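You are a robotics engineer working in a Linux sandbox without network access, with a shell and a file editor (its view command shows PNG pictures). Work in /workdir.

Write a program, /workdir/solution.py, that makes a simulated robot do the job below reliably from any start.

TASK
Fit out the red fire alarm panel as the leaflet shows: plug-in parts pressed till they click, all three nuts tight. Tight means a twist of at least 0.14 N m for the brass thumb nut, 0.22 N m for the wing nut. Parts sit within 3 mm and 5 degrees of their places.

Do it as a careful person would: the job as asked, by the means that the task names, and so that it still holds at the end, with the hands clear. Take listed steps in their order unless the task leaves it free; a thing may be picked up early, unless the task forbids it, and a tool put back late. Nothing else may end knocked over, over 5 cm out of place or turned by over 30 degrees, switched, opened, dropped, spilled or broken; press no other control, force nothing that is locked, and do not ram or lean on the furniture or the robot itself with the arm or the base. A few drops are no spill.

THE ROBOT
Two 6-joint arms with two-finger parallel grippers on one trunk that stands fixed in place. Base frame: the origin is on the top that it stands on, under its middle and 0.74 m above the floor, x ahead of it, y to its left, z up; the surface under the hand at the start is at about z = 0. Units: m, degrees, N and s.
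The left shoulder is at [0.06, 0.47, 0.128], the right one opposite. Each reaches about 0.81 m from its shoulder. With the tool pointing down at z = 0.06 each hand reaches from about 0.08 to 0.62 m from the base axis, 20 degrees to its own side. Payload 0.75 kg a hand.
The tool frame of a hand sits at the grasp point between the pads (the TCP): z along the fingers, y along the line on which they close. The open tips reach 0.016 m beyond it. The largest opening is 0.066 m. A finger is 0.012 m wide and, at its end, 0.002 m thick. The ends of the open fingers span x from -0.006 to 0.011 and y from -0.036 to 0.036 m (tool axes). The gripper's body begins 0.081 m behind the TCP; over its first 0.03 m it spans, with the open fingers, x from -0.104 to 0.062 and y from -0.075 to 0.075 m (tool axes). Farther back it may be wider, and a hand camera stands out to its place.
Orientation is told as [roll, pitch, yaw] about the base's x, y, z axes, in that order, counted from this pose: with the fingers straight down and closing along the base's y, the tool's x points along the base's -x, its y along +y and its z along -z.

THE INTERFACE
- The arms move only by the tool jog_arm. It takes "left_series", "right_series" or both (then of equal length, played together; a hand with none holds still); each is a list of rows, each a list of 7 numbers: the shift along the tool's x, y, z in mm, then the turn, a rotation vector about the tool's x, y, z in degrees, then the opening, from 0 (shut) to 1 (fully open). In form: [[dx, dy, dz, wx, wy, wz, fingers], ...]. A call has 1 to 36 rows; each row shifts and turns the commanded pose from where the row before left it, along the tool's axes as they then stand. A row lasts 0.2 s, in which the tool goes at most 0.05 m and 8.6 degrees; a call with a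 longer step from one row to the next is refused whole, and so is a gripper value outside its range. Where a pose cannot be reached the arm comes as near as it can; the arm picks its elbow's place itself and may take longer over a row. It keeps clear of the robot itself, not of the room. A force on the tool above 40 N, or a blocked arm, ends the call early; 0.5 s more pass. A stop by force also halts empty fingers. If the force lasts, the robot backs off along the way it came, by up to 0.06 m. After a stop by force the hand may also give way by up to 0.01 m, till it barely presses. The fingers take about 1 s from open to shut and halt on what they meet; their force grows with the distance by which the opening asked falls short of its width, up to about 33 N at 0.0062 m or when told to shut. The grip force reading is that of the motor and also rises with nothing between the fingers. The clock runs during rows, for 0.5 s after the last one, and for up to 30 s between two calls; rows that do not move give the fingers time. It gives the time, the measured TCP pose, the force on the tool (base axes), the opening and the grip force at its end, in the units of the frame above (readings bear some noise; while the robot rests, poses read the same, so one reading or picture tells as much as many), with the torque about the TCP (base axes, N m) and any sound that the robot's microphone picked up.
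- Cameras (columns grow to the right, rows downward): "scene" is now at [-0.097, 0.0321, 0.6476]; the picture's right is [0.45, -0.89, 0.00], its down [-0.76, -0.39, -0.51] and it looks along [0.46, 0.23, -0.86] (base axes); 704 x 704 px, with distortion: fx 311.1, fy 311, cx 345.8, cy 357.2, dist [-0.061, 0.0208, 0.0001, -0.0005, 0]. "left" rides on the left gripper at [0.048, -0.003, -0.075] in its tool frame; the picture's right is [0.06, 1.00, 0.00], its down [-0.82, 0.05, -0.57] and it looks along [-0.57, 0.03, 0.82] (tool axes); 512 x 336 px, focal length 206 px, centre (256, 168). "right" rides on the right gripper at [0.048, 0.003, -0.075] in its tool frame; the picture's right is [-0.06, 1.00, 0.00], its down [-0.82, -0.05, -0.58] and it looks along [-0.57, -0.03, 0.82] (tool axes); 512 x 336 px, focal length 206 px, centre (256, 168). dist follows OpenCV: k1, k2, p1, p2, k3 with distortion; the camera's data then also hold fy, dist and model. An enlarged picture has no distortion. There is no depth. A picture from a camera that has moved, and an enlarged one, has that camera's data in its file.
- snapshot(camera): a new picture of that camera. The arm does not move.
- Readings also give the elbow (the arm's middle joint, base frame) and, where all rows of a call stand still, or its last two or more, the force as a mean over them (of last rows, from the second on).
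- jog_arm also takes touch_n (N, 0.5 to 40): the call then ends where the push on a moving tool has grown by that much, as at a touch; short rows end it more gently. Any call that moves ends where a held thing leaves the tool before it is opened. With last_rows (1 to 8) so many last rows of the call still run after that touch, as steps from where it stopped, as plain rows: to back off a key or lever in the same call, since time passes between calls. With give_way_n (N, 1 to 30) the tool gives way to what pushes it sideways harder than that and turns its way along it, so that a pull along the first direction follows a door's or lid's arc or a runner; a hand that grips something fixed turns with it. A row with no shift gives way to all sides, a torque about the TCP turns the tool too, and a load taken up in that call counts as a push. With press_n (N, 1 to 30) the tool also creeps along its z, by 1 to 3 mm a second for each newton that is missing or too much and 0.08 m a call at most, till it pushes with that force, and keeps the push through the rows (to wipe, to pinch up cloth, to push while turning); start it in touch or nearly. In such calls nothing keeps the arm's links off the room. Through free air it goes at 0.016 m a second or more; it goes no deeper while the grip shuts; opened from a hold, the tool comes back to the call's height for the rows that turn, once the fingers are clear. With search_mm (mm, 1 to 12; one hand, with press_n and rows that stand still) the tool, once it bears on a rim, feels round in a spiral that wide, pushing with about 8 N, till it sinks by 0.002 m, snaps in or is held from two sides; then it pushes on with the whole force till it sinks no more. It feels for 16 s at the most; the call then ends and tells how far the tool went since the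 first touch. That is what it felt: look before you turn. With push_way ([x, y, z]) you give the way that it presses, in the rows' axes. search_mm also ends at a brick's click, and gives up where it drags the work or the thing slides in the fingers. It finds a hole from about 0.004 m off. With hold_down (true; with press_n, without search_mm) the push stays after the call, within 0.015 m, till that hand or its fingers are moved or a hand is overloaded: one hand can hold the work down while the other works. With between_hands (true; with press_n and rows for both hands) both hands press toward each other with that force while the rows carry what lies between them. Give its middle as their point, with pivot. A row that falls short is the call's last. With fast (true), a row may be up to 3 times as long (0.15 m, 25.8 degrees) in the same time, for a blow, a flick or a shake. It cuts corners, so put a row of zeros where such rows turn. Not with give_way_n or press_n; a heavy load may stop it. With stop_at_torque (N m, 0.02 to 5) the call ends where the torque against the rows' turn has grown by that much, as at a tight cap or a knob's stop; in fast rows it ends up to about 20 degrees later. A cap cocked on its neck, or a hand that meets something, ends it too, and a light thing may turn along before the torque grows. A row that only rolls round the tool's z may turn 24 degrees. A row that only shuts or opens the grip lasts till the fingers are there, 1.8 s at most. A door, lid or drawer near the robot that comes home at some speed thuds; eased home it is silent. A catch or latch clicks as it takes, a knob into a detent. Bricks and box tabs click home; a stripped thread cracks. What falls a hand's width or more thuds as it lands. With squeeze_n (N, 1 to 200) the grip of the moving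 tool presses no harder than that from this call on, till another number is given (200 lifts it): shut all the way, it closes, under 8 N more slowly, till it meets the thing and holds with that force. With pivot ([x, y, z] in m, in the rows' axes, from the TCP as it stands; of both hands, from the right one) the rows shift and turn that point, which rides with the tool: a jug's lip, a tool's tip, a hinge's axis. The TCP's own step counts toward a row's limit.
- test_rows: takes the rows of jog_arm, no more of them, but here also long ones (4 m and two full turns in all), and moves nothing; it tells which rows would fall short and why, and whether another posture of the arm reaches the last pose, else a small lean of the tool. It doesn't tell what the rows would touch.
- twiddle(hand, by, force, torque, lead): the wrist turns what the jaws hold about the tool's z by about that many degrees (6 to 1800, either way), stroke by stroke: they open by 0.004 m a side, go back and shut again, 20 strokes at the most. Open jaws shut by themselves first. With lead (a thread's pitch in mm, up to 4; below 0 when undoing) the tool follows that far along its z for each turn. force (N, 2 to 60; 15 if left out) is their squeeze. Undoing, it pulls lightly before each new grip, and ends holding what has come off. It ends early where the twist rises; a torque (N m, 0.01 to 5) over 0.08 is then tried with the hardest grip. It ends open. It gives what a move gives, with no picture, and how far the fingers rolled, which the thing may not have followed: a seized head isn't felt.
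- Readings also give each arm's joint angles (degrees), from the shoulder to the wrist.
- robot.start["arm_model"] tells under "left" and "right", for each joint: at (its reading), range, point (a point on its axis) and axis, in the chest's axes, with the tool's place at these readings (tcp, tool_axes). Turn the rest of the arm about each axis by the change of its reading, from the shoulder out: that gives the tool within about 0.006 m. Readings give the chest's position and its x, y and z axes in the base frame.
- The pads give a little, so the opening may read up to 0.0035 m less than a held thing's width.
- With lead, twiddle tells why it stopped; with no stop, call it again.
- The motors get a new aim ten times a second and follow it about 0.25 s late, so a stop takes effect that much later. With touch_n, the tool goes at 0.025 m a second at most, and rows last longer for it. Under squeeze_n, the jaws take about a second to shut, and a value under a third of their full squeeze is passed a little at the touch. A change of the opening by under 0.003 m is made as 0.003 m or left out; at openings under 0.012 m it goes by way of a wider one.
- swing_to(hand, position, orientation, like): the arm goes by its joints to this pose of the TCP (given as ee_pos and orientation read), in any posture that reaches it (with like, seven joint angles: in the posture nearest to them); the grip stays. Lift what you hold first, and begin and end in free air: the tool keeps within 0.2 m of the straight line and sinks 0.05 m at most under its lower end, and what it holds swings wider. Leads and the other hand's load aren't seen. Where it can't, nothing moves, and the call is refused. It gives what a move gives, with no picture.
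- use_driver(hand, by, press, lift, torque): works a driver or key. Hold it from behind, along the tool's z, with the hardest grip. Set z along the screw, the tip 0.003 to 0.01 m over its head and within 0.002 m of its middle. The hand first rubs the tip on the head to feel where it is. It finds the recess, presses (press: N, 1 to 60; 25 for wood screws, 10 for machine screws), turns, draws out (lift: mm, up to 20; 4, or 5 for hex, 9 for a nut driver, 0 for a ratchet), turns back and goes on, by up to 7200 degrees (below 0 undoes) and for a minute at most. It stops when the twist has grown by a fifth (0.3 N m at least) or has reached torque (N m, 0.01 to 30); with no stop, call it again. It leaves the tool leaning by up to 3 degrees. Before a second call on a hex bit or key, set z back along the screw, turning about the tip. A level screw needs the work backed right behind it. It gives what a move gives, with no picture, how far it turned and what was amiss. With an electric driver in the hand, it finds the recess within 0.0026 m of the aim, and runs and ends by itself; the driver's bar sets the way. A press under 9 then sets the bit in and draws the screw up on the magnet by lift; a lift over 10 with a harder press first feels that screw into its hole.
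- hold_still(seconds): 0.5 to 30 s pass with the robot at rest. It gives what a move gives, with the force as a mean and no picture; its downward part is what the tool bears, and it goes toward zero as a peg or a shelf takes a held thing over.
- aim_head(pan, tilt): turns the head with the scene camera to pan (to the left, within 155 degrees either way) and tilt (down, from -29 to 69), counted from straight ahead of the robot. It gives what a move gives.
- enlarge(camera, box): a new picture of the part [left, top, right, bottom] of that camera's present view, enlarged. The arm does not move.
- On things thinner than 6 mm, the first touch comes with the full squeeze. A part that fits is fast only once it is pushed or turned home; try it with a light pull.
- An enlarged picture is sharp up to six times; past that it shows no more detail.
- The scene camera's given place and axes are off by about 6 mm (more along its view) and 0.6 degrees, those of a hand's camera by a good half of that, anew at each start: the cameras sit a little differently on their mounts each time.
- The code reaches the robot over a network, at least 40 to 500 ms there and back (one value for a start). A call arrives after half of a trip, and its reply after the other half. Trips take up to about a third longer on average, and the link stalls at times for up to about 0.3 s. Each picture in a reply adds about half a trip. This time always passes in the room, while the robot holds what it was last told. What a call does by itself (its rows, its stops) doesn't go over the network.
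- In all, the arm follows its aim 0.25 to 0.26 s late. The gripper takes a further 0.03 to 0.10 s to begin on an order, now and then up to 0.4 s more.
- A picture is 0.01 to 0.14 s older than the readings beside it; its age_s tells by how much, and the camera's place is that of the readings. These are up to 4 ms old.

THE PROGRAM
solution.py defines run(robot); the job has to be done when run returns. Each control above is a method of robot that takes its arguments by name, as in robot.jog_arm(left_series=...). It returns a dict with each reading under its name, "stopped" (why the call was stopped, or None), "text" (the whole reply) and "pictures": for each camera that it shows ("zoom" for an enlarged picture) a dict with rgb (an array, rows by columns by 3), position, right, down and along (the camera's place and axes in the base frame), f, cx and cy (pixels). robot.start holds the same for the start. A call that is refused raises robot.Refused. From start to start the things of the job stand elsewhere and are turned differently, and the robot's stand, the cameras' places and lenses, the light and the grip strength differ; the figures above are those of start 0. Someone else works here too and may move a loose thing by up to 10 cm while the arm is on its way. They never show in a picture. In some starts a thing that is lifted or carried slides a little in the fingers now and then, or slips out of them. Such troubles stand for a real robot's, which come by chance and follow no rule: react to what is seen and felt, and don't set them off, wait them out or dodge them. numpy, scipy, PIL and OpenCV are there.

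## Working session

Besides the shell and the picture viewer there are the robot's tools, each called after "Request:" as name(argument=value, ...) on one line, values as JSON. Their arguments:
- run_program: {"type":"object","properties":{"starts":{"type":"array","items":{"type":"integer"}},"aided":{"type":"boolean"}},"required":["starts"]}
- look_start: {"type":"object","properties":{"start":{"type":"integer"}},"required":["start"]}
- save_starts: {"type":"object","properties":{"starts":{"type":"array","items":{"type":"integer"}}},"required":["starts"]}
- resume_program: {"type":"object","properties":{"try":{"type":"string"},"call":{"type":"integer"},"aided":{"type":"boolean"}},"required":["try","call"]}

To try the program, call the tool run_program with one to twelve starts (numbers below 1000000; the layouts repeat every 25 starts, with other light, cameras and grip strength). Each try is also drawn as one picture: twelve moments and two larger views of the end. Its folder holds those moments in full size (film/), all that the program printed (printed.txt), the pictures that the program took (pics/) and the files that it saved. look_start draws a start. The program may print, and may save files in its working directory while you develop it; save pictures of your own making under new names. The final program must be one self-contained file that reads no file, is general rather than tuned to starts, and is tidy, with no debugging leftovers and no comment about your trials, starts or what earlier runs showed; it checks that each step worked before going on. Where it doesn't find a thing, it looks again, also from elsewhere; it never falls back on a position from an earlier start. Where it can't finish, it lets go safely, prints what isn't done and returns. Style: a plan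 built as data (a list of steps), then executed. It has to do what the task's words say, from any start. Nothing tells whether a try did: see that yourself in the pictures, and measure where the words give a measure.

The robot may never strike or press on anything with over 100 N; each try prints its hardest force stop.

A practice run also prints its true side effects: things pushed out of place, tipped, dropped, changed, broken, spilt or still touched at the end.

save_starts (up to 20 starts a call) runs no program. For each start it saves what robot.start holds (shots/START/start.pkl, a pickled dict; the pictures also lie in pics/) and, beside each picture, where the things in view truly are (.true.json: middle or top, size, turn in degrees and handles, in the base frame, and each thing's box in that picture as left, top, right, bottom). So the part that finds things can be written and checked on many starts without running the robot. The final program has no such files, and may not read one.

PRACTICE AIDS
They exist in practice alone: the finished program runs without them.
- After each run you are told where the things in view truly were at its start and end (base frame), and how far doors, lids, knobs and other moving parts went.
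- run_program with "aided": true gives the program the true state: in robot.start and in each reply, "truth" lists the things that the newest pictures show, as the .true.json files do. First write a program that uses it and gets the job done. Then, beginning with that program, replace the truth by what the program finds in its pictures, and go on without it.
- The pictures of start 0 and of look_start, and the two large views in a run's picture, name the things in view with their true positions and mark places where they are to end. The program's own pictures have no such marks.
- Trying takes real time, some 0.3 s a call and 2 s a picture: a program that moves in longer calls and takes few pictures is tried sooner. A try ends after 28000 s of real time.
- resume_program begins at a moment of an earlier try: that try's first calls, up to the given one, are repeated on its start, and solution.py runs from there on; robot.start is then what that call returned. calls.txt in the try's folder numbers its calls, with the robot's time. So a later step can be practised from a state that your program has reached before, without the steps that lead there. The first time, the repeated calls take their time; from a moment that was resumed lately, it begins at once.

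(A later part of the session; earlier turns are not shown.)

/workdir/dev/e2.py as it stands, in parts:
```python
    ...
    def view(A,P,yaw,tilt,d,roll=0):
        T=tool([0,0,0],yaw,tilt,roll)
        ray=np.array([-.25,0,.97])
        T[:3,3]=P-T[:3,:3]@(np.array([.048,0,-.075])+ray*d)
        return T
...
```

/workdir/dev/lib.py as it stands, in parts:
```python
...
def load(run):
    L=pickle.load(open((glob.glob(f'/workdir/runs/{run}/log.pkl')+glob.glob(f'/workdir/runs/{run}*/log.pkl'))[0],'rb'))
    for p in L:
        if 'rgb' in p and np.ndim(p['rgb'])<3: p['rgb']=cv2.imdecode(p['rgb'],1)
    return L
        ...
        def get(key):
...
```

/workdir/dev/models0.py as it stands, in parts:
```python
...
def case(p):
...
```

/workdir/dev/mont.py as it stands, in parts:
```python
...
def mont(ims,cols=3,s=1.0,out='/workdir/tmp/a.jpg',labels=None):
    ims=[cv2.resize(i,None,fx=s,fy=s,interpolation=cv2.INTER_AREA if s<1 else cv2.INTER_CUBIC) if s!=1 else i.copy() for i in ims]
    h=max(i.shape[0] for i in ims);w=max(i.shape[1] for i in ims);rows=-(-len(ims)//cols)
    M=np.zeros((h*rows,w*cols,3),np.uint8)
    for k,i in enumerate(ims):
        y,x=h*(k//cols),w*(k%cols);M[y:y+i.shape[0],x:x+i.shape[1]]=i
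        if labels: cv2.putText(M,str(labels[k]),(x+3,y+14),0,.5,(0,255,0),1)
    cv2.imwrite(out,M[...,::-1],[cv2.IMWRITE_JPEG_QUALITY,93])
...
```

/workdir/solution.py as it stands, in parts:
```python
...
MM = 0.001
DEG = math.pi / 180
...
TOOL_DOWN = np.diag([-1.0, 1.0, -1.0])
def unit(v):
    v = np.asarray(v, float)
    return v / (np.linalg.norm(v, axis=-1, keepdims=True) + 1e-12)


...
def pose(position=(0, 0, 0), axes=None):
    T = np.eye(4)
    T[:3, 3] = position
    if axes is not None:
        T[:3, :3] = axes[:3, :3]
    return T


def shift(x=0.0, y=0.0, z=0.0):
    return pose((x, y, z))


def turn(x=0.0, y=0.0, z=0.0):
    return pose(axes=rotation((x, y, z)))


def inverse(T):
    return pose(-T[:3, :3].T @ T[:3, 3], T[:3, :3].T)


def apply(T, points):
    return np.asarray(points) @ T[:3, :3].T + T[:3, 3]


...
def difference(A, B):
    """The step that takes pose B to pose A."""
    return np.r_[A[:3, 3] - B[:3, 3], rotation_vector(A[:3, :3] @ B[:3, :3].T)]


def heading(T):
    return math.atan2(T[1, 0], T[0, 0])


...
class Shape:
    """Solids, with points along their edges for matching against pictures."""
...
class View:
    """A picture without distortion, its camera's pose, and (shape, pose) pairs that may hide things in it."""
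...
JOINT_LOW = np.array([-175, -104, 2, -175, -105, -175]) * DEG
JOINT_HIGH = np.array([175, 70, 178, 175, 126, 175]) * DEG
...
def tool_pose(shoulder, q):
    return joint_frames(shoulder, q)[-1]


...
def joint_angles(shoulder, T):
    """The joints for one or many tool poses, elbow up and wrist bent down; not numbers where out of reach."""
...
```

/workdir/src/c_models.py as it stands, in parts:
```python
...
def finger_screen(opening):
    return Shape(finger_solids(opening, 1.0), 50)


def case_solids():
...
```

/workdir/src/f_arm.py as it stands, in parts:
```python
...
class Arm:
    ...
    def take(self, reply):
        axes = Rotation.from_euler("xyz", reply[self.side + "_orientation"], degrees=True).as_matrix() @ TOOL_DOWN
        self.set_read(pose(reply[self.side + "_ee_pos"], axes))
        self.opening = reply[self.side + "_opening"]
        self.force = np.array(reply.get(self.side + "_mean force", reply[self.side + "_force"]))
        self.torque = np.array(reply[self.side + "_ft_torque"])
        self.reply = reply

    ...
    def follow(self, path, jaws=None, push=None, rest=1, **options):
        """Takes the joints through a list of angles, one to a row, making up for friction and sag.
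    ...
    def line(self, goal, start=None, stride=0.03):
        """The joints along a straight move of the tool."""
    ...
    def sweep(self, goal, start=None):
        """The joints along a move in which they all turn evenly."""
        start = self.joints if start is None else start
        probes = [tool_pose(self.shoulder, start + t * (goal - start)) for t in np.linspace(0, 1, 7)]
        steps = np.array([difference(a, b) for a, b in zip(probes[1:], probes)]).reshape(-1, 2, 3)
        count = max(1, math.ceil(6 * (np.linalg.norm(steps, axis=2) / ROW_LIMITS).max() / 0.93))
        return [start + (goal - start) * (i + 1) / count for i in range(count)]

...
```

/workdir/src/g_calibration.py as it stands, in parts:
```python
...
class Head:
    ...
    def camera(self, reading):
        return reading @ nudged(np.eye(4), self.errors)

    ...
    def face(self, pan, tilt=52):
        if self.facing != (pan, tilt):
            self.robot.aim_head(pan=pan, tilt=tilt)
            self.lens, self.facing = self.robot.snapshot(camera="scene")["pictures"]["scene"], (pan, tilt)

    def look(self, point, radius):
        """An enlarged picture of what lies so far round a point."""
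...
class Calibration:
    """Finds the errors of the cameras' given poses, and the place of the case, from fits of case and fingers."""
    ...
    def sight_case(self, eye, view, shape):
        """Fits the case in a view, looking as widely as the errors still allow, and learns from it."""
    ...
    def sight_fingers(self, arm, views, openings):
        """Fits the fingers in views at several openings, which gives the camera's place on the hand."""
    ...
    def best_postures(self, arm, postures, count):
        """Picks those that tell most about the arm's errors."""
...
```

View /workdir/tmp/a.jpg

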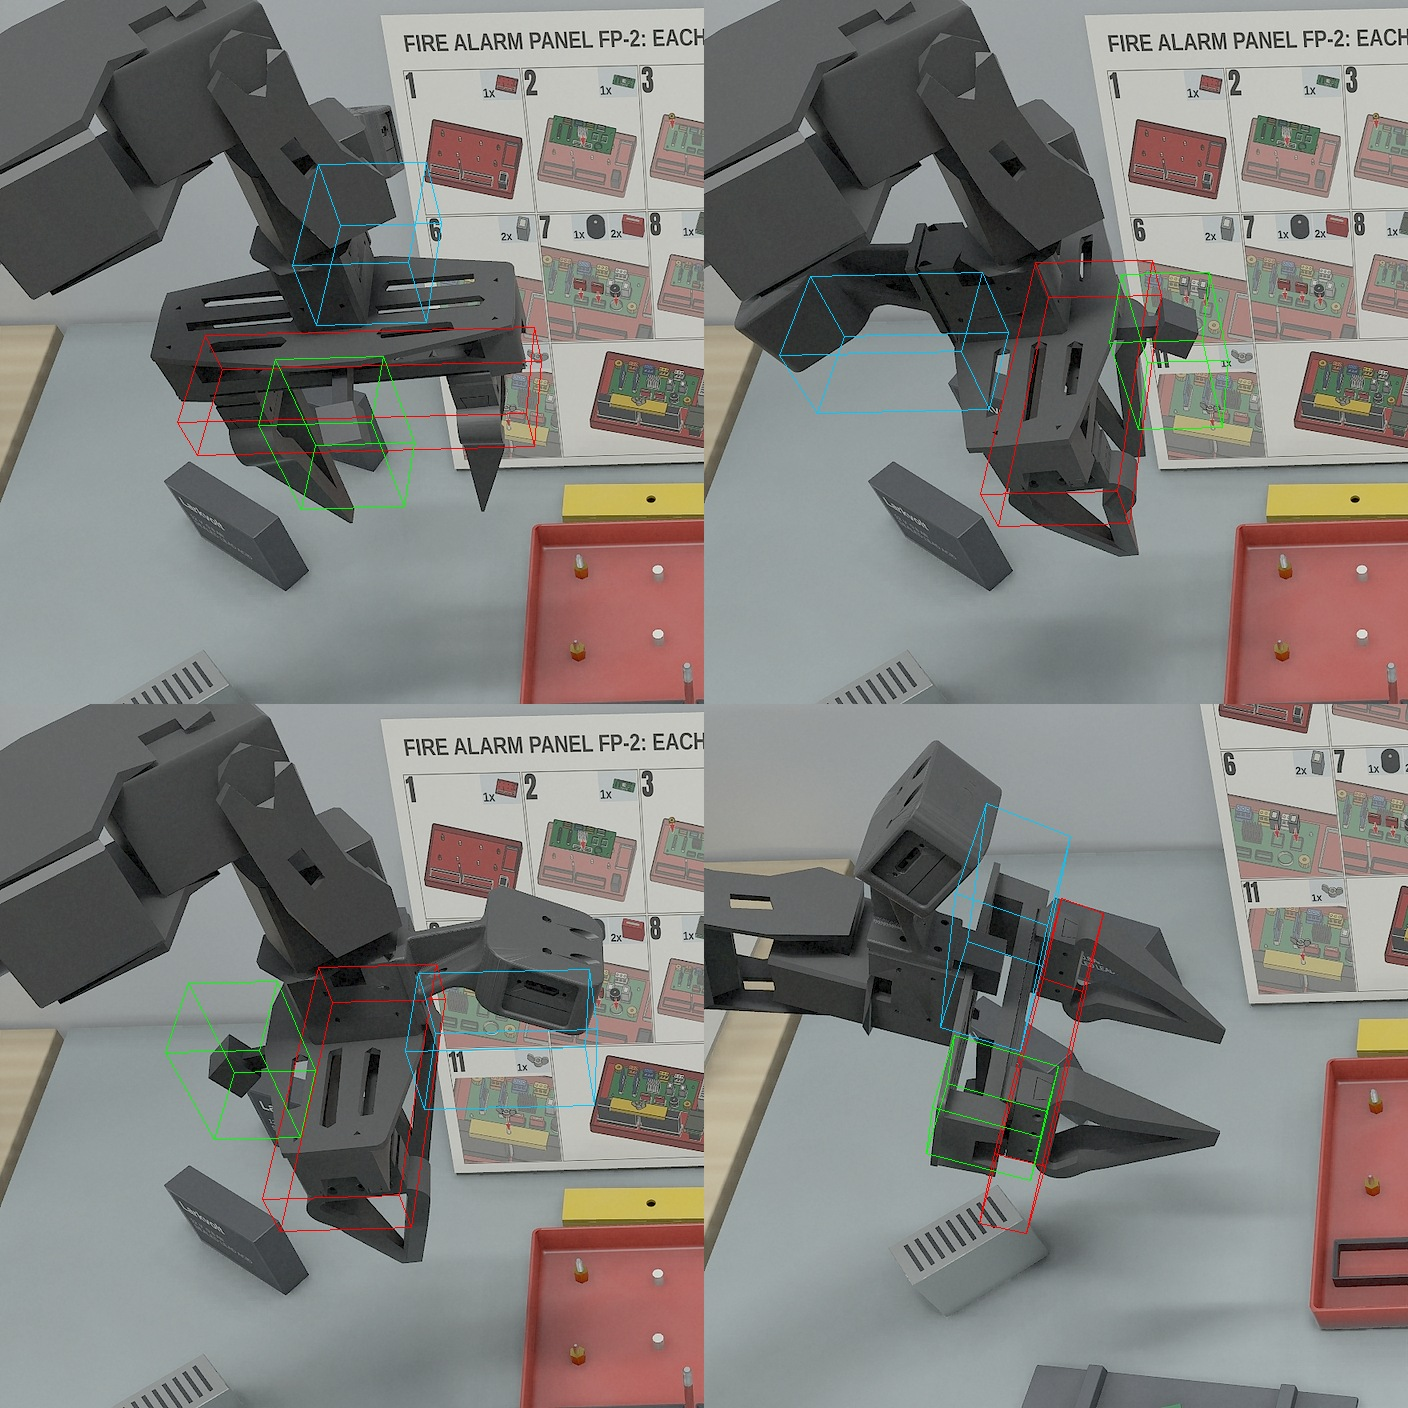

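```bash
cd /workdir
cat > dev/e6.py <<'E'
import pickle,time
np.set_printoptions(precision=2,suppress=True,linewidth=200)
U=np.r_[[1000]*3,[1/DEG]*3]
LOG=[]
def keep(tag,view,arm=None,**k):
    LOG.append(dict(tag=tag,rgb=cv2.imencode('.jpg',view.rgb,[1,98])[1],f=view.f,cx=view.centre[0]+.5,cy=view.centre[1]+.5,T=view.T,reading=view.reading,side=arm.side if arm else 'scene',
        tool=arm.tool if arm else None,opening=arm.opening if arm else None,**k));return view
def tool(p,yaw=0,tilt=0,roll=0): return pose(p)@turn(z=yaw*DEG)@turn(y=tilt*DEG)@turn(x=roll*DEG)@pose(axes=TOOL_DOWN)
HULL=np.array([(x,y,z) for b in((-36,36,-76,76,-81,-112),(30,66,-14,14,-68,-100),(-116,-40,-24,24,-104,-165),(-1,9,-35,35,16,0)) for x in b[:2] for y in b[2:4] for z in b[4:]])*MM
def ok(q): return not np.isnan(q).any() and (q>JOINT_LOW+.1).all() and (q<JOINT_HIGH-.1).all() and q[2]>30*DEG and q[4]>20*DEG and abs(q[3])<80*DEG
def park(A):
    T=A.tool;T[2,3]=max(T[2,3],.2)
    q=joint_angles(A.shoulder,T)
    if not ok(q): q=A.joints+np.array([0,-12,0,0,12,0])*DEG
    g=joint_angles(A.shoulder,tool([.24,.5*np.sign(A.shoulder[1,3]),.3]))
    A.follow(A.sweep(q)+A.sweep(g,q))
def hop(A,q):
    up=lambda q:q+np.array([0,-1,0,0,1,0])*max(0,.15-apply(tool_pose(A.shoulder,q),HULL)[:,2].min())/.45
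    a,b=up(A.joints),up(q)
    A.follow(A.sweep(a)+A.sweep(b,a)+A.sweep(q,b))
def setup(robot,case):
    arms=[Arm(robot,'left'),Arm(robot,'right')];H=Head(robot)
    for A in arms: park(A)
    CASE=Shape(case_solids(),2.5);C=Calibration([*arms,H],case);rng=np.random.default_rng(0)
    H.face(round(math.degrees(math.atan2(case[1,3],case[0,3]+.1))))
    v=keep('case',H.look(case[:3,3],.19));f=C.sight_case(H,v,CASE);print('head',f.score,f.count)
    for A in arms:
        P=[]
        for i in range(4000):
            T=tool([0,0,0],rng.uniform(-180,180),rng.uniform(-35,45),rng.uniform(-40,40))
            T[:3,3]=apply(C.case,[rng.uniform(-.05,.05),rng.uniform(-.03,.03),.02])-T[:3,:3]@(np.array([.048,0,-.075])+np.array([-.28,0,.96])*rng.uniform(.22,.4))
            q=joint_angles(A.shoulder,T);h=apply(T,HULL)
            if ok(q) and h[:,2].min()>.125 and h[:,0].max()<.5 and h[:,0].min()>.08: P.append(q)
            if len(P)>150: break
        print(A.side,len(P),i)
        for k,q in enumerate(C.best_postures(A,P,7)):
            hop(A,q);t=time.time();v=keep('case',A.look(),A);f=C.sight_case(A,v,CASE)
            print(k,'lag',(A.joints-q)/DEG,'fit',round(f.score,2),f.count,difference(f.T,C.case)*U,round(time.time()-t,1))
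        vs=[];os_=[]
        for w in(.05,.03,.012):
            A.follow([],jaws=w,rest=3);vs.append(keep('fingers',A.look(apply(A.tool,[0,0,.005]),.026),A));os_.append(A.opening)
        t=time.time();f=C.sight_fingers(A,vs,os_);print('fingers',f.score,f.count,difference(f.T,A.tool)*U,time.time()-t);A.jaws=.066
        print(A.side,A.errors/np.r_[[MM]*3,[DEG]*8,[MM]*3,[DEG]*3]);park(A)
    print('head',H.errors*U,'case',C.case[:3,3]*1000,heading(C.case)/DEG)
    for eye,reading,seen,w,fg in C.sightings:
        cam=eye.camera(reading);m=difference(cam@seen,cam@inverse(eye.mount) if fg else C.case);a=np.kron(np.eye(2),cam[:3,:3]);print(getattr(eye,'side','head'),fg,m*U,round(m@a@w@a.T@m,1))
    return arms,H,C
def run(robot):
    tr={t['name']:t for t in robot.start['truth']};c=tr['red panel case']
    (L,R),H,C=setup(robot,pose((c['centre'][0]+.006,c['centre'][1]-.005,0))@turn(z=(c['yaw']+1)*DEG))
    rng=np.random.default_rng(1)
    for A in(L,R):
        sg=np.sign(A.shoulder[1,3])
        for p in([.3,.3*sg,.13],[.36,.02*sg,.13]):
            T=tool(p,-40*sg);hop(A,joint_angles(A.shoulder,shift(z=.03)@T));print('hop',difference(A.tool,shift(z=.03)@T)*U)
            for i in range(7):
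                T=shift(*rng.normal(0,.001,2)*(i>0),-.004*(i<4))@T if i else T;A.follow(A.line(T));print('  ',difference(A.tool,T)*U,A.friction/DEG,A.bias/DEG)
        park(A)
    if abs(c['centre'][1]+.02)<.002 and abs(c['centre'][0]-.35)<.002:
        def close(A,tag,P,r,views,d=.15):
            for yaw,tilt in views:
                T=tool([0,0,0],yaw,tilt);ray=unit([-.048,0,.11])
                for dd in np.arange(d,.24,.01):
                    T[:3,3]=np.array(P)-T[:3,:3]@(np.array([.048,0,-.075])+ray*dd);h=apply(T,HULL);q=joint_angles(A.shoulder,T)
                    if h[:,2].min()>(.058 if tag!='tower' else .09): break
                if not ok(q) or ((h[:,0]>.52)&(h[:,1]>-.26)).any() or (np.hypot(h[:,0]-.02,h[:,1])<.07).any(): print('skip',tag,yaw,tilt);continue
                hop(A,q);keep(tag,A.look(np.array(P),r),A)
            return
        V=((20,0),(110,10),(-70,10),(150,35),(60,35),(-30,35),(-110,35))
        for n,P,r in(('wing',[.305,-.42,.01],.026),('buzzer',[.29,-.24,.014],.025),('nut',[.13,-.103,.006],.025),('yellow',[.136,-.312,.007],.025),('fuse',[.175,-.098,.005],.025),('relay',[.467,-.473,.008],.025),('card',[.42,-.263,.025],.055),('display',[.612,-.29,.015],.045)):
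            close(R,n,P,r,V if n!='display' else((20,-10),(60,-10),(20,20),(70,25),(-10,10),(120,10),(150,-20)))
        park(R)
    pickle.dump(LOG+[dict(tag='errors',f=0,left=L.errors,right=R.errors,head=H.errors,case=C.case)],open('log.pkl','wb'))
E
cat src/*.py dev/e6.py > solution.py; python3 -c "exec(open('solution.py').read())"
```

```text
(no output)
```

Request:
run_program(starts=[6,0], aided=true)

```text
start 6: the program ran to its end; ended at 279 s after 162 calls; force stops 0; side effects: none; picture: runs/010_start6/film.png
truly, at the start (base frame, m): red panel case middle [0.35, -0.02, 0.042], turned -90.0 degrees; main circuit board middle [0.223, 0.291, 0.029], turned -118.0 degrees; standby battery middle [0.405, 0.402, 0.031], turned -25.0 degrees; standby battery middle [0.583, 0.345, 0.031], turned 25.0 degrees; power supply middle [0.391, 0.223, 0.023], turned 102.0 degrees; yellow battery strap middle [0.548, 0.249, 0.006], turned 173.0 degrees; orange terminal plug middle [0.421, -0.388, 0.013], turned 114.0 degrees; blue terminal plug middle [0.428, -0.321, 0.013], turned -41.0 degrees; yellow terminal plug middle [0.136, -0.312, 0.007], turned 44.0 degrees; white terminal plug middle [0.641, -0.395, 0.007], turned 158.0 degrees; blue zone card middle [0.42, -0.237, 0.026], turned -90.0 degrees; blue zone card middle [0.42, -0.289, 0.026], turned -90.0 degrees; grey relay middle [0.182, 0.053, 0.008], turned 57.0 degrees; grey relay middle [0.467, -0.473, 0.008], turned -135.0 degrees; red fuse carrier middle [0.437, -0.203, 0.009], turned -177.0 degrees; red fuse carrier middle [0.175, -0.098, 0.005], turned 110.0 degrees
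truly, at the end (base frame, m): red panel case middle [0.35, -0.02, 0.042], turned -90.0 degrees; main circuit board middle [0.223, 0.291, 0.029], turned -118.0 degrees; standby battery middle [0.405, 0.402, 0.031], turned -25.0 degrees; standby battery middle [0.583, 0.345, 0.031], turned 25.0 degrees; power supply middle [0.391, 0.223, 0.023], turned 102.0 degrees; yellow battery strap middle [0.548, 0.249, 0.006], turned 173.0 degrees; orange terminal plug middle [0.421, -0.388, 0.013], turned 114.0 degrees; blue terminal plug middle [0.428, -0.321, 0.013], turned -41.0 degrees; yellow terminal plug middle [0.175, -0.241, 0.007], turned 45.0 degrees; white terminal plug middle [0.641, -0.395, 0.007], turned 158.0 degrees; blue zone card middle [0.42, -0.237, 0.026], turned -90.0 degrees; blue zone card middle [0.42, -0.289, 0.026], turned -90.0 degrees; grey relay middle [0.182, 0.053, 0.008], turned 57.0 degrees; grey relay middle [0.467, -0.473, 0.008], turned -135.0 degrees; red fuse carrier middle [0.437, -0.203, 0.009], turned -177.0 degrees; red fuse carrier middle [0.175, -0.098, 0.005], turned 110.0 degrees
91  0.2  -0.31  0.06]
   [ 1.49  0.34 -0.68  0.14 -0.07 -0.05] [0.11 0.87 0.47 0.1  0.2  0.12] [-0.11  0.27  1.2   0.06 -0.44 -0.1 ]
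   [-0.62  0.87  0.14  0.27  0.08 -0.16] [0.11 0.87 0.47 0.1  0.2  0.12] [-0.07  0.32  1.15 -0.02 -0.7  -0.22]
   [-0.74 -0.18  0.07 -0.25  0.24 -0.18] [0.11 0.87 0.47 0.1  0.2  0.12] [-0.12  0.48  0.89  0.32 -0.52 -0.46]
   [-0.15  0.4   0.16 -0.21 -0.06  0.32] [0.11 0.87 0.47 0.12 0.2  0.12] [-0.15  0.82  0.31  0.37 -0.06 -0.17]
   [ 0.56 -0.93  3.94 -0.17 -0.6  -0.16] [0.11 0.87 0.47 0.12 0.2  0.12] [ 0.    0.99  0.76 -0.05 -0.21 -0.17]
hop [ 0.68  4.   -2.06 -0.69 -0.59  0.66]
   [-0.17  0.27  1.57  0.17 -0.01  0.14] [0.18 0.97 0.52 0.16 0.28 0.19] [ 0.1   0.46  0.07 -0.21  0.12  0.04]
   [-0.64  0.05  1.67  0.24 -0.08  0.17] [0.18 0.87 0.52 0.16 0.28 0.19] [ 0.12  0.7   0.06 -0.37 -0.01  0.29]
   [ 0.62 -0.12 -1.43 -0.22  0.06 -0.09] [0.18 0.78 0.52 0.16 0.28 0.19] [ 0.11  0.49  0.08 -0.21  0.1   0.13]
   [-0.32 -0.61 -0.64 -0.   -0.04 -0.36] [0.18 0.78 0.52 0.16 0.28 0.19] [ 0.11  0.57 -0.14 -0.19  0.27 -0.04]
   [ 0.55  0.46  2.14  0.18  0.02 -0.08] [0.18 0.78 0.42 0.16 0.18 0.16] [ 0.21  0.66  0.11 -0.39  0.02  0.01]
   [-0.29  0.01 -0.32  0.1  -0.18  0.44] [0.17 0.78 0.35 0.16 0.14 0.16] [ 0.17  0.8  -0.05 -0.37  0.27  0.4 ]
   [-0.42  0.08 -0.01 -0.16 -0.16 -0.06] [0.17 0.78 0.37 0.16 0.15 0.16] [-0.02  0.88 -0.11 -0.16  0.3   0.03]
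hop [ 1.23  1.22  6.38  0.52 -0.38 -0.22]
   [-1.26 -2.12 -7.42 -1.03  0.55  0.1 ] [0.17 0.78 0.37 0.16 0.15 0.16] [-0.    0.22  0.91 -0.04 -0.57 -0.08]
   [ 0.77 -0.38 -0.46 -0.11  0.01  0.12] [0.15 0.78 0.37 0.16 0.15 0.16] [ 0.05  0.09  1.07  0.01 -0.69  0.09]
   [-0.4  -0.07  0.06  0.25 -0.1  -0.13] [0.15 0.78 0.37 0.16 0.15 0.12] [ 0.05  0.45  0.42  0.01 -0.14 -0.01]
   [ 0.02  1.13  1.07  0.26 -0.1  -0.11] [0.15 0.78 0.37 0.16 0.15 0.12] [ 0.05  0.45  0.62  0.01 -0.07 -0.01]
   [ 0.03 -0.23 -0.45 -0.09  0.01 -0.1 ] [0.15 0.78 0.37 0.16 0.15 0.12] [ 0.05  0.42  0.6   0.01 -0.1  -0.11]
   [ 0.63 -0.12  0.16 -0.03 -0.07 -0.1 ] [0.15 0.78 0.33 0.16 0.15 0.12] [ 0.05  0.38  0.69  0.03 -0.14 -0.11]
   [ 0.12 -0.73 -0.25 -0.09  0.01 -0.09] [0.15 0.78 0.28 0.16 0.15 0.12] [ 0.05  0.46  0.57  0.08 -0.12 -0.11]
skip nut 20 0
skip nut 110 10
skip nut 150 35
skip nut -110 35
skip fuse 150 35
skip fuse -110 35
skip card 20 0
skip card 60 35
skip card -30 35
skip display 20 -10
skip display 60 -10
skip display 20 20
skip display 70 25
skip display -10 10
skip display 120 10
skip display 150 -20

start 0: the program ran to its end; ended at 176 s after 81 calls; force stops 0; side effects: none; picture: runs/010_start0/film.png
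truly, at the start (base frame, m): red panel case middle [0.341, 0.292, 0.042], turned -89.0 degrees; main circuit board middle [0.233, 0.691, 0.028], turned -173.0 degrees; standby battery middle [0.483, 0.623, 0.031], turned -10.0 degrees; standby battery middle [0.517, 0.556, 0.031], turned -175.0 degrees; power supply middle [0.405, 0.517, 0.023], turned 86.0 degrees; yellow battery strap middle [0.492, 0.301, 0.006], turned -94.0 degrees; orange terminal plug middle [0.37, -0.095, 0.013], turned 48.0 degrees; blue terminal plug middle [0.502, 0.175, 0.007], turned 25.0 degrees; yellow terminal plug middle [0.136, 0.18, 0.007], turned -18.0 degrees; white terminal plug middle [0.211, 0.02, 0.013], turned -11.0 degrees; blue zone card middle [0.42, 0.063, 0.026], turned -90.0 degrees; blue zone card middle [0.42, 0.011, 0.026], turned -90.0 degrees; grey relay middle [0.275, 0.037, 0.014], turned 6.0 degrees; grey relay middle [0.419, -0.055, 0.014], turned -125.0 degrees; red fuse carrier middle [0.335, 0.099, 0.009], turned -27.0 degrees; red fuse carrier middle [0.347, -0.166, 0.005], turned -9.0 degrees
truly, at the end (base frame, m): red panel case middle [0.341, 0.292, 0.042], turned -89.0 degrees; main circuit board middle [0.233, 0.691, 0.028], turned -173.0 degrees; standby battery middle [0.483, 0.623, 0.031], turned -10.0 degrees; standby battery middle [0.517, 0.556, 0.031], turned -175.0 degrees; power supply middle [0.405, 0.517, 0.023], turned 86.0 degrees; yellow battery strap middle [0.492, 0.301, 0.006], turned -94.0 degrees; orange terminal plug middle [0.37, -0.095, 0.013], turned 48.0 degrees; blue terminal plug middle [0.502, 0.175, 0.007], turned 25.0 degrees; yellow terminal plug middle [0.136, 0.18, 0.007], turned -18.0 degrees; white terminal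 plug middle [0.211, 0.02, 0.013], turned -11.0 degrees; blue zone card middle [0.42, 0.063, 0.026], turned -90.0 degrees; blue zone card middle [0.42, 0.011, 0.026], turned -90.0 degrees; grey relay middle [0.275, 0.037, 0.014], turned 6.0 degrees; grey relay middle [0.419, -0.055, 0.014], turned -125.0 degrees; red fuse carrier middle [0.335, 0.099, 0.009], turned -27.0 degrees; red fuse carrier middle [0.347, -0.166, 0.005], turned -9.0 degrees
.12] [ 0.26  0.42  0.37 -0.1  -0.11  0.21]
hop [ 1.76  0.2   5.98 -0.13 -0.42  0.17]
   [-0.81  0.89 -9.1   0.57  0.53  0.12] [0.1  0.77 0.39 0.1  0.14 0.12] [ 0.18 -0.25  1.02 -0.27 -0.51  0.27]
   [ 1.68 -0.43  2.66 -0.19 -0.4   0.01] [0.1  0.77 0.26 0.1  0.14 0.12] [ 0.14 -0.27  1.44 -0.5  -0.66  0.22]
   [-0.88  0.36 -1.42 -0.1   0.17  0.05] [0.1  0.77 0.26 0.1  0.14 0.12] [ 0.12 -0.03  0.73 -0.29 -0.21  0.22]
   [ 1.15 -0.5   6.64 -0.54 -0.51  0.04] [0.1  0.77 0.26 0.1  0.14 0.12] [ 0.09  0.38  1.24 -0.42 -0.41  0.22]
   [-0.34  0.61  1.59 -0.16  0.1  -0.07] [0.1  0.77 0.26 0.1  0.14 0.12] [ 0.02  0.68  1.01 -0.24 -0.39  0.22]
   [-0.23  0.68 -0.06  0.2  -0.08  0.03] [0.1  0.77 0.31 0.1  0.14 0.12] [ 0.06  0.76  0.89 -0.42 -0.39  0.29]
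   [-0.45 -1.72 -0.01 -0.03  0.11  0.05] [0.1  0.77 0.31 0.1  0.14 0.12] [ 0.16  0.36  1.62 -0.32 -0.75  0.45]
hop [-0.25  0.46 -2.21 -0.83 -0.52  0.11]
   [ 0.12 -0.    0.6   0.15  0.22  0.07] [0.14 0.97 0.52 0.12 0.28 0.15] [-0.1   0.63 -0.1   0.47  0.17 -0.33]
   [ 0.48  0.04  0.26 -0.04 -0.17  0.12] [0.12 0.96 0.52 0.1  0.28 0.16] [-0.13  0.64 -0.07  0.58  0.24 -0.31]
   [-0.43 -0.54  0.05 -0.07 -0.09 -0.15] [0.12 0.96 0.52 0.1  0.28 0.16] [-0.16  0.79 -0.21  0.7   0.27 -0.52]
   [-0.17  0.44 -0.83 -0.    0.34 -0.04] [0.12 0.96 0.52 0.1  0.28 0.13] [-0.16  0.53 -0.11  0.5   0.14 -0.47]
   [ 1.31  0.4   2.33  0.18 -0.62 -0.02] [0.12 0.87 0.48 0.1  0.28 0.13] [-0.22  0.75 -0.02  0.72  0.3  -0.63]
   [ 0.09 -0.81  0.17 -0.02  0.34 -0.05] [0.12 0.83 0.48 0.1  0.18 0.13] [ 0.04  0.68  0.16  0.53  0.07 -0.34]
   [-0.08  1.07 -0.37 -0.2  -0.06  0.08] [0.12 0.83 0.48 0.1  0.18 0.13] [-0.27  0.52  0.29  0.74  0.07 -0.67]
hop [ 0.18 -1.51  3.69  0.21 -0.04  0.52]
   [-0.04  0.37 -2.74 -0.24  0.09 -0.13] [0.12 0.83 0.48 0.1  0.18 0.13] [-0.19  0.66  0.21  0.73 -0.05 -0.2 ]
   [-0.56  0.   -6.47 -0.64  0.29 -0.07] [0.12 0.83 0.48 0.1  0.18 0.13] [-0.28  0.05  0.08  0.84  0.01 -0.36]
   [-0.22 -0.1   0.31  0.01 -0.1   0.05] [0.12 0.83 0.48 0.1  0.18 0.13] [-0.32  0.18 -0.09  0.93  0.11 -0.36]
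   [-0.16 -0.03 -0.42  0.1   0.09  0.18] [0.12 0.83 0.48 0.1  0.18 0.13] [-0.29  0.24 -0.28  0.79  0.27 -0.2 ]
   [-0.58  0.41 -0.12  0.25  0.07  0.09] [0.12 0.83 0.48 0.1  0.18 0.13] [-0.27  0.4  -0.59  0.59  0.6  -0.11]
   [ 0.21 -0.17  3.73  0.06 -0.18  0.17] [0.12 0.83 0.36 0.1  0.14 0.13] [-0.27  0.57 -0.31  0.71  0.22 -0.06]
   [ 1.3  -0.07  1.23  0.2  -0.21 -0.11] [0.1  0.83 0.38 0.1  0.14 0.13] [-0.21  0.66 -0.27  0.76  0.35 -0.19]
```

```bash
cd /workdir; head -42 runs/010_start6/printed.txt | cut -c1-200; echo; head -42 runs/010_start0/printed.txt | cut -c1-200
```

```text
head 0.739915986669068 1306
left 151 675
0 lag [-2.13 -0.31 -0.45  2.02  2.52 -1.47] fit 0.71 1047 [ -3.07 -16.29   6.26  -2.66  -0.36   0.36] 1.2
1 lag [-0.13  0.23 -0.95  0.7   0.5   0.36] fit 0.65 1185 [-0.13 -2.23 -0.59  0.03 -0.02 -0.1 ] 2.0
2 lag [ 0.22  0.49  0.31 -1.08 -0.21  0.22] fit 0.71 1112 [-0.23 -0.13 -0.54  0.01 -0.63 -0.04] 1.4
3 lag [-0.33  0.17  0.46  1.48 -0.31 -1.75] fit 0.64 1217 [ 0.17 -3.52  2.09 -0.49  0.19 -0.11] 1.7
4 lag [ 0.11  0.09 -1.11 -0.71  0.51  0.78] fit 0.71 968 [-0.14 -0.08  0.13 -0.08  0.19 -0.14] 1.6
5 lag [-0.09  0.57  0.63 -1.61 -0.55  0.91] fit 0.7 1084 [-0.4   0.65 -0.38 -0.06  0.07  0.05] 1.0
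6 lag [-0.24  0.2  -0.31  1.72  0.24 -0.74] fit 0.7 1046 [-0.34 -0.28 -0.08  0.16 -0.09 -0.07] 1.6
fingers 0.7809755447575152 443 [ 0.1  -1.08  0.2  -0.25 -0.01 -0.15] 0.26344895362854004
left [ 2.88  0.91  0.42  0.13 -0.36  0.34  0.28  0.2   0.54  2.32  0.25  0.48 -0.3  -1.33  0.03 -0.42  0.04]
right 151 677
0 lag [ 2.8   1.13 -2.27 -2.45 -1.07 -1.08] fit 0.66 978 [-3.85 -8.39  7.15 -0.    2.85 -2.7 ] 1.5
1 lag [ 0.03 -0.17  1.06 -0.91  0.36  0.88] fit 0.61 1184 [-7.49  0.91 -2.09 -0.42  0.61  0.23] 2.0
2 lag [-0.26 -0.24  0.14  0.45 -0.02 -0.52] fit 0.63 1063 [ 2.31 -2.18 -0.09  0.22 -0.27 -0.11] 1.8
3 lag [ 0.43  0.97 -2.42 -0.55  0.64  0.03] fit 0.58 1308 [ 0.03  0.87  1.78 -0.01 -0.04 -0.2 ] 1.0
4 lag [-0.26  0.35 -1.25  0.33 -0.04 -0.26] fit 0.65 873 [-0.41  0.51  1.08  0.12  0.14 -0.05] 1.5
5 lag [ 0.42  0.68  0.82 -0.74  0.11  0.5 ] fit 0.52 1096 [-0.71  0.92  0.44  0.14  0.01  0.17] 1.5
6 lag [-0.14  1.01 -1.97  0.32  0.33 -0.36] fit 0.61 820 [-0.18  0.53  0.28  0.19 -0.46  0.12] 0.8
fingers 0.7325486727869295 439 [-0.38 -1.38 -1.22 -0.2   0.13 -0.09] 0.2782096862792969
right [-1.23  0.67 -1.13  0.16  0.22  1.13  0.01 -0.25 -2.2  -0.94 -1.79 -2.21 -2.68  7.32 -0.39 -0.36 -0.16]
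head [ 1.23  1.6  -5.68 -0.1  -0.04 -0.08] case [349.92 -17.27   0.  ] -89.58466933810017
head False [ 0.   -0.   -0.01 -0.02  0.01 -0.01] 0.0
left False [ 0.23  0.16 -0.17 -0.17 -0.14  0.04] 1.7
left False [ 0.35  0.27 -1.19  0.63  0.11  0.14] 3.6
left False [ 0.13 -0.1   0.42  0.21 -0.18 -0.11] 2.0
left False [ 0.11 -0.4   0.01  0.02  0.21  0.07] 2.3
left False [-0.31  0.19  0.   -0.19 -0.07 -0.05] 2.4
left False [-0.21  0.19  0.    0.16 -0.08  0.18] 2.1
left False [ 0.04 -0.24 -0.1   0.04 -0.15 -0.21] 1.3
left True [ 0.29 -0.58 -0.1  -0.35 -0.08 -0.31] 7.8
right False [ 0.15  0.11 -1.24 -0.03  0.61  0.16] 9.4
right False [ 0.19 -0.67 -0.53  0.25  0.08  0.09] 5.0
right False [ 0.14  0.11  0.61 -0.06 -0.24  0.01] 1.8
right False [ 0.1  -0.45 -0.03 -0.13 -0.11 -0.12] 1.3
right False [ 0.05  0.08  0.62  0.36  0.45 -0.01] 4.3
right False [-0.19  0.07 -0.02 -0.24  0.17 -0.16] 1.4
right False [-0.09  0.71  0.38 -0.08 -0.14  0.  ] 4.3
right True [ 0.01 -0.4  -0.83 -0.45  0.42 -0.22] 13.3
hop [-3.64 -7.28  2.65  0.5  -1.04 -0.23]
   [ 0.7  -1.33  0.27 -0.03 -0.06 -0.33] [0.23 0.97 0.52 0.2  0.28 0.2 ] [-0.24  0.61  0.33  0.52  0.18 -0.44]
   [-0.03  0.21 -0.83 -0.26 -0.01  0.05] [0.23 0.97 0.52 0.2  0.28 0.2 ] [-0.41  0.67  0.09  0.76  0.51 -0.63]

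head 0.6875988577839942 1312
left 151 362
0 lag [-1.19 -0.55 -0.03  3.69 -0.07  0.99] fit 0.59 1025 [ -6.47 -10.99  -6.24  -1.93   2.01   2.52] 2.2
1 lag [ 0.2   1.14  0.12 -0.64  0.11  0.04] fit 0.65 1195 [-3.15 -2.15 -3.44  0.69  0.04 -0.2 ] 2.2
2 lag [-0.5   0.67 -0.57  0.5   0.18 -0.73] fit 0.65 1126 [ 1.99  0.44  1.83 -0.16  0.05 -0.01] 2.1
3 lag [ 0.05 -0.12  0.17 -0.12 -0.34  0.45] fit 0.66 1063 [-0.22  0.26  0.53 -0.47  0.47 -0.02] 1.3
4 lag [-0.07  0.57  0.78 -0.35 -0.61  0.26] fit 0.69 1009 [ 0.14  0.22 -0.08 -0.04 -0.02  0.04] 2.1
5 lag [-0.45  0.89 -0.88  0.37  1.05 -0.61] fit 0.63 950 [-0.23 -0.08 -0.24  0.05 -0.34 -0.  ] 2.0
6 lag [ 0.22 -0.5  -0.18 -0.49  0.07  0.59] fit 0.73 1127 [-0.17  0.34  0.56 -0.19  0.15 -0.05] 2.0
fingers 0.8159063983960205 447 [-0.44 -0.1  -0.51  0.1   0.02  0.01] 0.20765948295593262
left [-2.08  3.42 -1.61  0.12 -0.39 -0.97  0.26 -0.03  2.44 -0.13  0.61  1.42 -2.76 -4.76 -0.26  0.04  0.13]
right 76 3999
0 lag [ 1.55 -0.64  2.38 -3.31 -4.09 -3.66] fit 0.61 1109 [ -0.85 -15.37  -5.13  -0.35   5.79  -3.79] 2.7
1 lag [-0.43  0.39 -2.27  0.35  2.16  0.05] fit 0.63 1165 [10.17 -0.09 -3.46  0.58  0.58 -0.82] 2.1
2 lag [ 0.21  0.02  1.79 -0.03 -1.1  -0.01] fit 0.64 1060 [ 0.79 -0.98  0.2   0.15  0.14 -0.02] 1.5
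3 lag [ 0.01 -1.12  1.48 -0.42 -0.43  0.46] fit 0.64 1040 [ 0.44  1.38  0.69 -0.05 -0.2  -0.07] 2.2
4 lag [-0.32 -0.43  0.06  0.71 -0.06 -1.22] fit 0.67 1222 [ 0.16 -0.36 -0.14 -0.31 -0.21  0.  ] 1.8
5 lag [-0.07 -1.12  2.35  0.32 -0.97 -0.09] fit 0.64 1174 [-0.62  0.12 -0.52  0.41  0.    0.08] 2.2
6 lag [-0.36  0.62  0.93 -0.27 -0.7   0.34] fit 0.64 1245 [ 0.56  0.12 -0.2   0.15 -0.18 -0.13] 1.3
fingers 0.7933535728650304 448 [-1.39  1.24 -1.23  0.01 -0.15  0.19] 0.20768260955810547
right [-4.63  5.69  0.08 -0.2  -0.04  0.96 -0.02 -0.29 -2.13 -1.55 -4.44  4.86  0.3   1.63  0.5  -0.55  0.15]
head [ 8.11 -0.83  0.49  0.17  0.04 -0.31] case [340.53 294.79   0.  ] -88.48744299593815
head False [-0.12 -0.09  0.19 -0.09 -0.02 -0.06] 0.5
left False [ 0.03 -0.06 -0.17  0.04  0.07 -0.  ] 0.2
left False [ 0.15 -0.04 -0.2   0.07  0.46 -0.08] 1.5
left False [-0.05  0.03  0.26  0.06 -0.01  0.07] 0.4
left False [-0.04 -0.27  0.21 -0.08 -0.08 -0.02] 0.4
left False [-0.04  0.24 -0.2  -0.03 -0.03  0.08] 1.1
left False [-0.04 -0.04 -0.22 -0.   -0.33  0.03] 0.3
left False [ 0.02  0.18  0.4  -0.15  0.11  0.03] 1.5
left True [-0.22  0.14 -0.44  0.04  0.06  0.04] 1.5
right False [-0.08 -1.49  0.56  0.01  0.24  0.08] 7.8
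right False [-0.11  0.76  0.04 -0.32  0.53 -0.09] 7.1
right False [-0.35 -0.57  0.45 -0.29  0.08 -0.29] 1.2
right False [ 0.17  0.22  0.13 -0.   -0.25 -0.13] 1.8
right False [ 0.1  -0.18  0.02 -0.09  0.03  0.  ] 0.2
right False [-0.42  0.1   0.19  0.22  0.35  0.22] 3.8
right False [ 0.43 -0.18  0.    0.04  0.23  0.11] 3.4
right True [-0.24  0.28 -0.34 -0.08  0.25  0.28] 5.9
hop [ 0.94 -3.02 -1.43  0.44 -0.72 -0.23]
   [-0.38  0.67  0.26  0.16  0.31 -0.03] [0.16 0.97 0.52 0.18 0.28 0.21] [ 0.26  0.33  0.19 -0.13 -0.15  0.48]
   [-0.06 -0.69  0.26 -0.04  0.09 -0.07] [0.16 0.97 0.52 0.18 0.28 0.21] [ 0.32  0.25  0.32 -0.13 -0.26  0.48]
```

```bash
cd /workdir; cat > dev/e7.py <<'E'
def run(robot):
    rng=np.random.default_rng(3);out=[]
    arms=[Arm(robot,'left'),Arm(robot,'right')]
    for A in arms: park(A)
    for A in arms:
        sg=np.sign(A.shoulder[1,3]);A.learn=lambda *a:None;A.bias[:]=0;A.friction=FRICTION.copy()
        A.take(robot.swing_to(hand=A.side,position=[.25,.45*sg,.28],orientation=[0,0,0]));A.aim=tool([.25,.45*sg,.28])
        for n in range(9):
            while True:
                r,a=rng.uniform(.18,.6),rng.uniform(-75,10)*sg
                T=tool([.06+r*math.cos(a*DEG),.47*sg+r*math.sin(a*DEG),rng.uniform(.125,.16)],rng.uniform(-180,180),rng.uniform(-30,30)*(n%2));q=joint_angles(A.shoulder,T);h=apply(T,HULL)
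                if ok(q) and h[:,0].max()<.5 and h[:,0].min()>.08 and sg*T[1,3]>0: break
            for i in range(9):
                q0=A.reading;a0=joint_angles(A.given_shoulder,A.aim)
                if i==0: hop(A,q);goal=q
                else:
                    goal=A.joints+rng.choice([-1,1],6)*rng.choice([.08,.2,.5],6)*DEG if i%2 else joint_angles(A.shoulder,T);A.follow([goal],rest=i%3)
                e=dict(side=A.side,i=i,q0=q0,a0=a0,goal=goal,q=A.reading,aim=joint_angles(A.given_shoulder,A.aim),force=A.force,torque=A.torque,rest=i%3,clock=A.reply['clock'],ja=A.reply[A.side+'_joint angles'])
                A.look();e['q1']=A.reading
                if i%4==0: robot.hold_still(seconds=3);A.look();e['q3']=A.reading
                out.append(e)
        park(A)
    pickle.dump(out,open('log.pkl','wb'))
E
(cat src/*.py; sed '/^def run/,$d' dev/e6.py; cat dev/e7.py) > solution.py
cat >> dev/lib.py <<'E'
def view_of(p):
    v=View(dict(rgb=p['rgb'],f=p['f'],cx=p['cx'],cy=p['cy']),p['T']);v.reading=p['reading']
    if p.get('tool') is not None: v.screens=[(finger_screen(round(p['opening']/MM)),p['tool'])]
    return v
def gam(im,g=.7): return (255*(im/255.)**g).astype('u1')
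E
python3 - <<'E'
exec(open('/workdir/dev/lib.py').read())
L=load('010_start6');print([(i,p['tag']) for i,p in enumerate(L)][21:])
mont([gam(p['rgb'])[:,56:456] for p in L if p['tag'] in('wing','nut')]+[gam(p['rgb'])[:,56:456] for p in L if p['tag'] in('buzzer',)][:5],5)
E
```

```text
[(21, 'wing'), (22, 'wing'), (23, 'wing'), (24, 'wing'), (25, 'wing'), (26, 'wing'), (27, 'wing'), (28, 'buzzer'), (29, 'buzzer'), (30, 'buzzer'), (31, 'buzzer'), (32, 'buzzer'), (33, 'buzzer'), (34, 'buzzer'), (35, 'nut'), (36, 'nut'), (37, 'nut'), (38, 'yellow'), (39, 'yellow'), (40, 'yellow'), (41, 'yellow'), (42, 'yellow'), (43, 'yellow'), (44, 'yellow'), (45, 'fuse'), (46, 'fuse'), (47, 'fuse'), (48, 'fuse'), (49, 'fuse'), (50, 'relay'), (51, 'relay'), (52, 'relay'), (53, 'relay'), (54, 'relay'), (55, 'relay'), (56, 'relay'), (57, 'card'), (58, 'card'), (59, 'card'), (60, 'card'), (61, 'errors')]
```

Request:
run_program(starts=[1,3])

```text
start 1: the program ran to its end; ended at 534 s after 439 calls; force stops 0; side effects: none; picture: runs/011_start1/film.png
truly, at the start (base frame, m): red panel case middle [0.35, 0.03, 0.042], turned -90.0 degrees; main circuit board middle [0.175, 0.295, 0.024], turned -7.0 degrees; standby battery middle [0.421, 0.315, 0.031], turned 150.0 degrees; standby battery middle [0.437, 0.43, 0.031], turned 62.0 degrees; power supply middle [0.614, 0.333, 0.023], turned 4.0 degrees; yellow battery strap middle [0.204, -0.071, 0.006], turned -94.0 degrees; orange terminal plug middle [0.488, -0.323, 0.01], turned 1.0 degrees; blue terminal plug middle [0.122, 0.052, 0.007], turned 51.0 degrees; yellow terminal plug middle [0.13, -0.12, 0.007], turned -16.0 degrees; white terminal plug middle [0.465, -0.267, 0.013], turned -43.0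 degrees; blue zone card middle [0.42, -0.187, 0.026], turned -90.0 degrees; blue zone card middle [0.42, -0.239, 0.026], turned -90.0 degrees; grey relay middle [0.148, -0.049, 0.008], turned 99.0 degrees; grey relay middle [0.184, -0.395, 0.008], turned -97.0 degrees; red fuse carrier middle [0.532, -0.233, 0.005], turned -18.0 degrees; red fuse carrier middle [0.467, -0.214, 0.011], turned -117.0 degrees
truly, at the end (base frame, m): red panel case middle [0.35, 0.03, 0.042], turned -90.0 degrees; main circuit board middle [0.175, 0.295, 0.024], turned -7.0 degrees; standby battery middle [0.421, 0.315, 0.031], turned 150.0 degrees; standby battery middle [0.437, 0.43, 0.031], turned 62.0 degrees; power supply middle [0.614, 0.333, 0.023], turned 4.0 degrees; yellow battery strap middle [0.204, -0.071, 0.006], turned -94.0 degrees; orange terminal plug middle [0.488, -0.323, 0.01], turned 1.0 degrees; blue terminal plug middle [0.122, 0.052, 0.007], turned 51.0 degrees; yellow terminal plug middle [0.13, -0.12, 0.007], turned -16.0 degrees; white terminal plug middle [0.465, -0.267, 0.013], turned -43.0 degrees; blue zone card middle [0.42, -0.187, 0.026], turned -90.0 degrees; blue zone card middle [0.42, -0.239, 0.026], turned -90.0 degrees; grey relay middle [0.148, -0.049, 0.008], turned 99.0 degrees; grey relay middle [0.184, -0.395, 0.008], turned -97.0 degrees; red fuse carrier middle [0.532, -0.233, 0.005], turned -18.0 degrees; red fuse carrier middle [0.467, -0.214, 0.011], turned -117.0 degrees

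start 3: the program ran to its end; ended at 578 s after 439 calls; force stops 0; side effects: none; picture: runs/011_start3/film.png
truly, at the start (base frame, m): red panel case middle [0.35, 0.13, 0.042], turned -90.0 degrees; main circuit board middle [0.296, 0.536, 0.028], turned 74.0 degrees; standby battery middle [0.577, 0.454, 0.031], turned -15.0 degrees; standby battery middle [0.443, 0.61, 0.031], turned 15.0 degrees; power supply middle [0.114, 0.315, 0.023], turned -152.0 degrees; yellow battery strap middle [0.505, 0.13, 0.006], turned -90.0 degrees; orange terminal plug middle [0.49, -0.26, 0.008], turned 79.0 degrees; blue terminal plug middle [0.148, -0.118, 0.007], turned 155.0 degrees; yellow terminal plug middle [0.195, -0.34, 0.007], turned 170.0 degrees; white terminal plug middle [0.354, -0.174, 0.013], turned -177.0 degrees; blue zone card middle [0.42, -0.087, 0.026], turned -90.0 degrees; blue zone card middle [0.42, -0.139, 0.026], turned -90.0 degrees; grey relay middle [0.346, -0.143, 0.014], turned 168.0 degrees; grey relay middle [0.155, -0.001, 0.008], turned -3.0 degrees; red fuse carrier middle [0.218, -0.062, 0.011], turned -155.0 degrees; red fuse carrier middle [0.305, -0.139, 0.011], turned 91.0 degrees
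truly, at the end (base frame, m): red panel case middle [0.35, 0.13, 0.042], turned -90.0 degrees; main circuit board middle [0.296, 0.536, 0.028], turned 74.0 degrees; standby battery middle [0.577, 0.454, 0.031], turned -15.0 degrees; standby battery middle [0.443, 0.61, 0.031], turned 15.0 degrees; power supply middle [0.114, 0.315, 0.023], turned -152.0 degrees; yellow battery strap middle [0.505, 0.13, 0.006], turned -90.0 degrees; orange terminal plug middle [0.49, -0.26, 0.008], turned 79.0 degrees; blue terminal plug middle [0.148, -0.118, 0.007], turned 155.0 degrees; yellow terminal plug middle [0.195, -0.34, 0.007], turned 170.0 degrees; white terminal plug middle [0.354, -0.174, 0.013], turned -177.0 degrees; blue zone card middle [0.42, -0.087, 0.026], turned -90.0 degrees; blue zone card middle [0.42, -0.139, 0.026], turned -90.0 degrees; grey relay middle [0.346, -0.143, 0.014], turned 168.0 degrees; grey relay middle [0.155, -0.001, 0.008], turned -3.0 degrees; red fuse carrier middle [0.218, -0.062, 0.011], turned -155.0 degrees; red fuse carrier middle [0.305, -0.139, 0.011], turned 91.0 degrees
```

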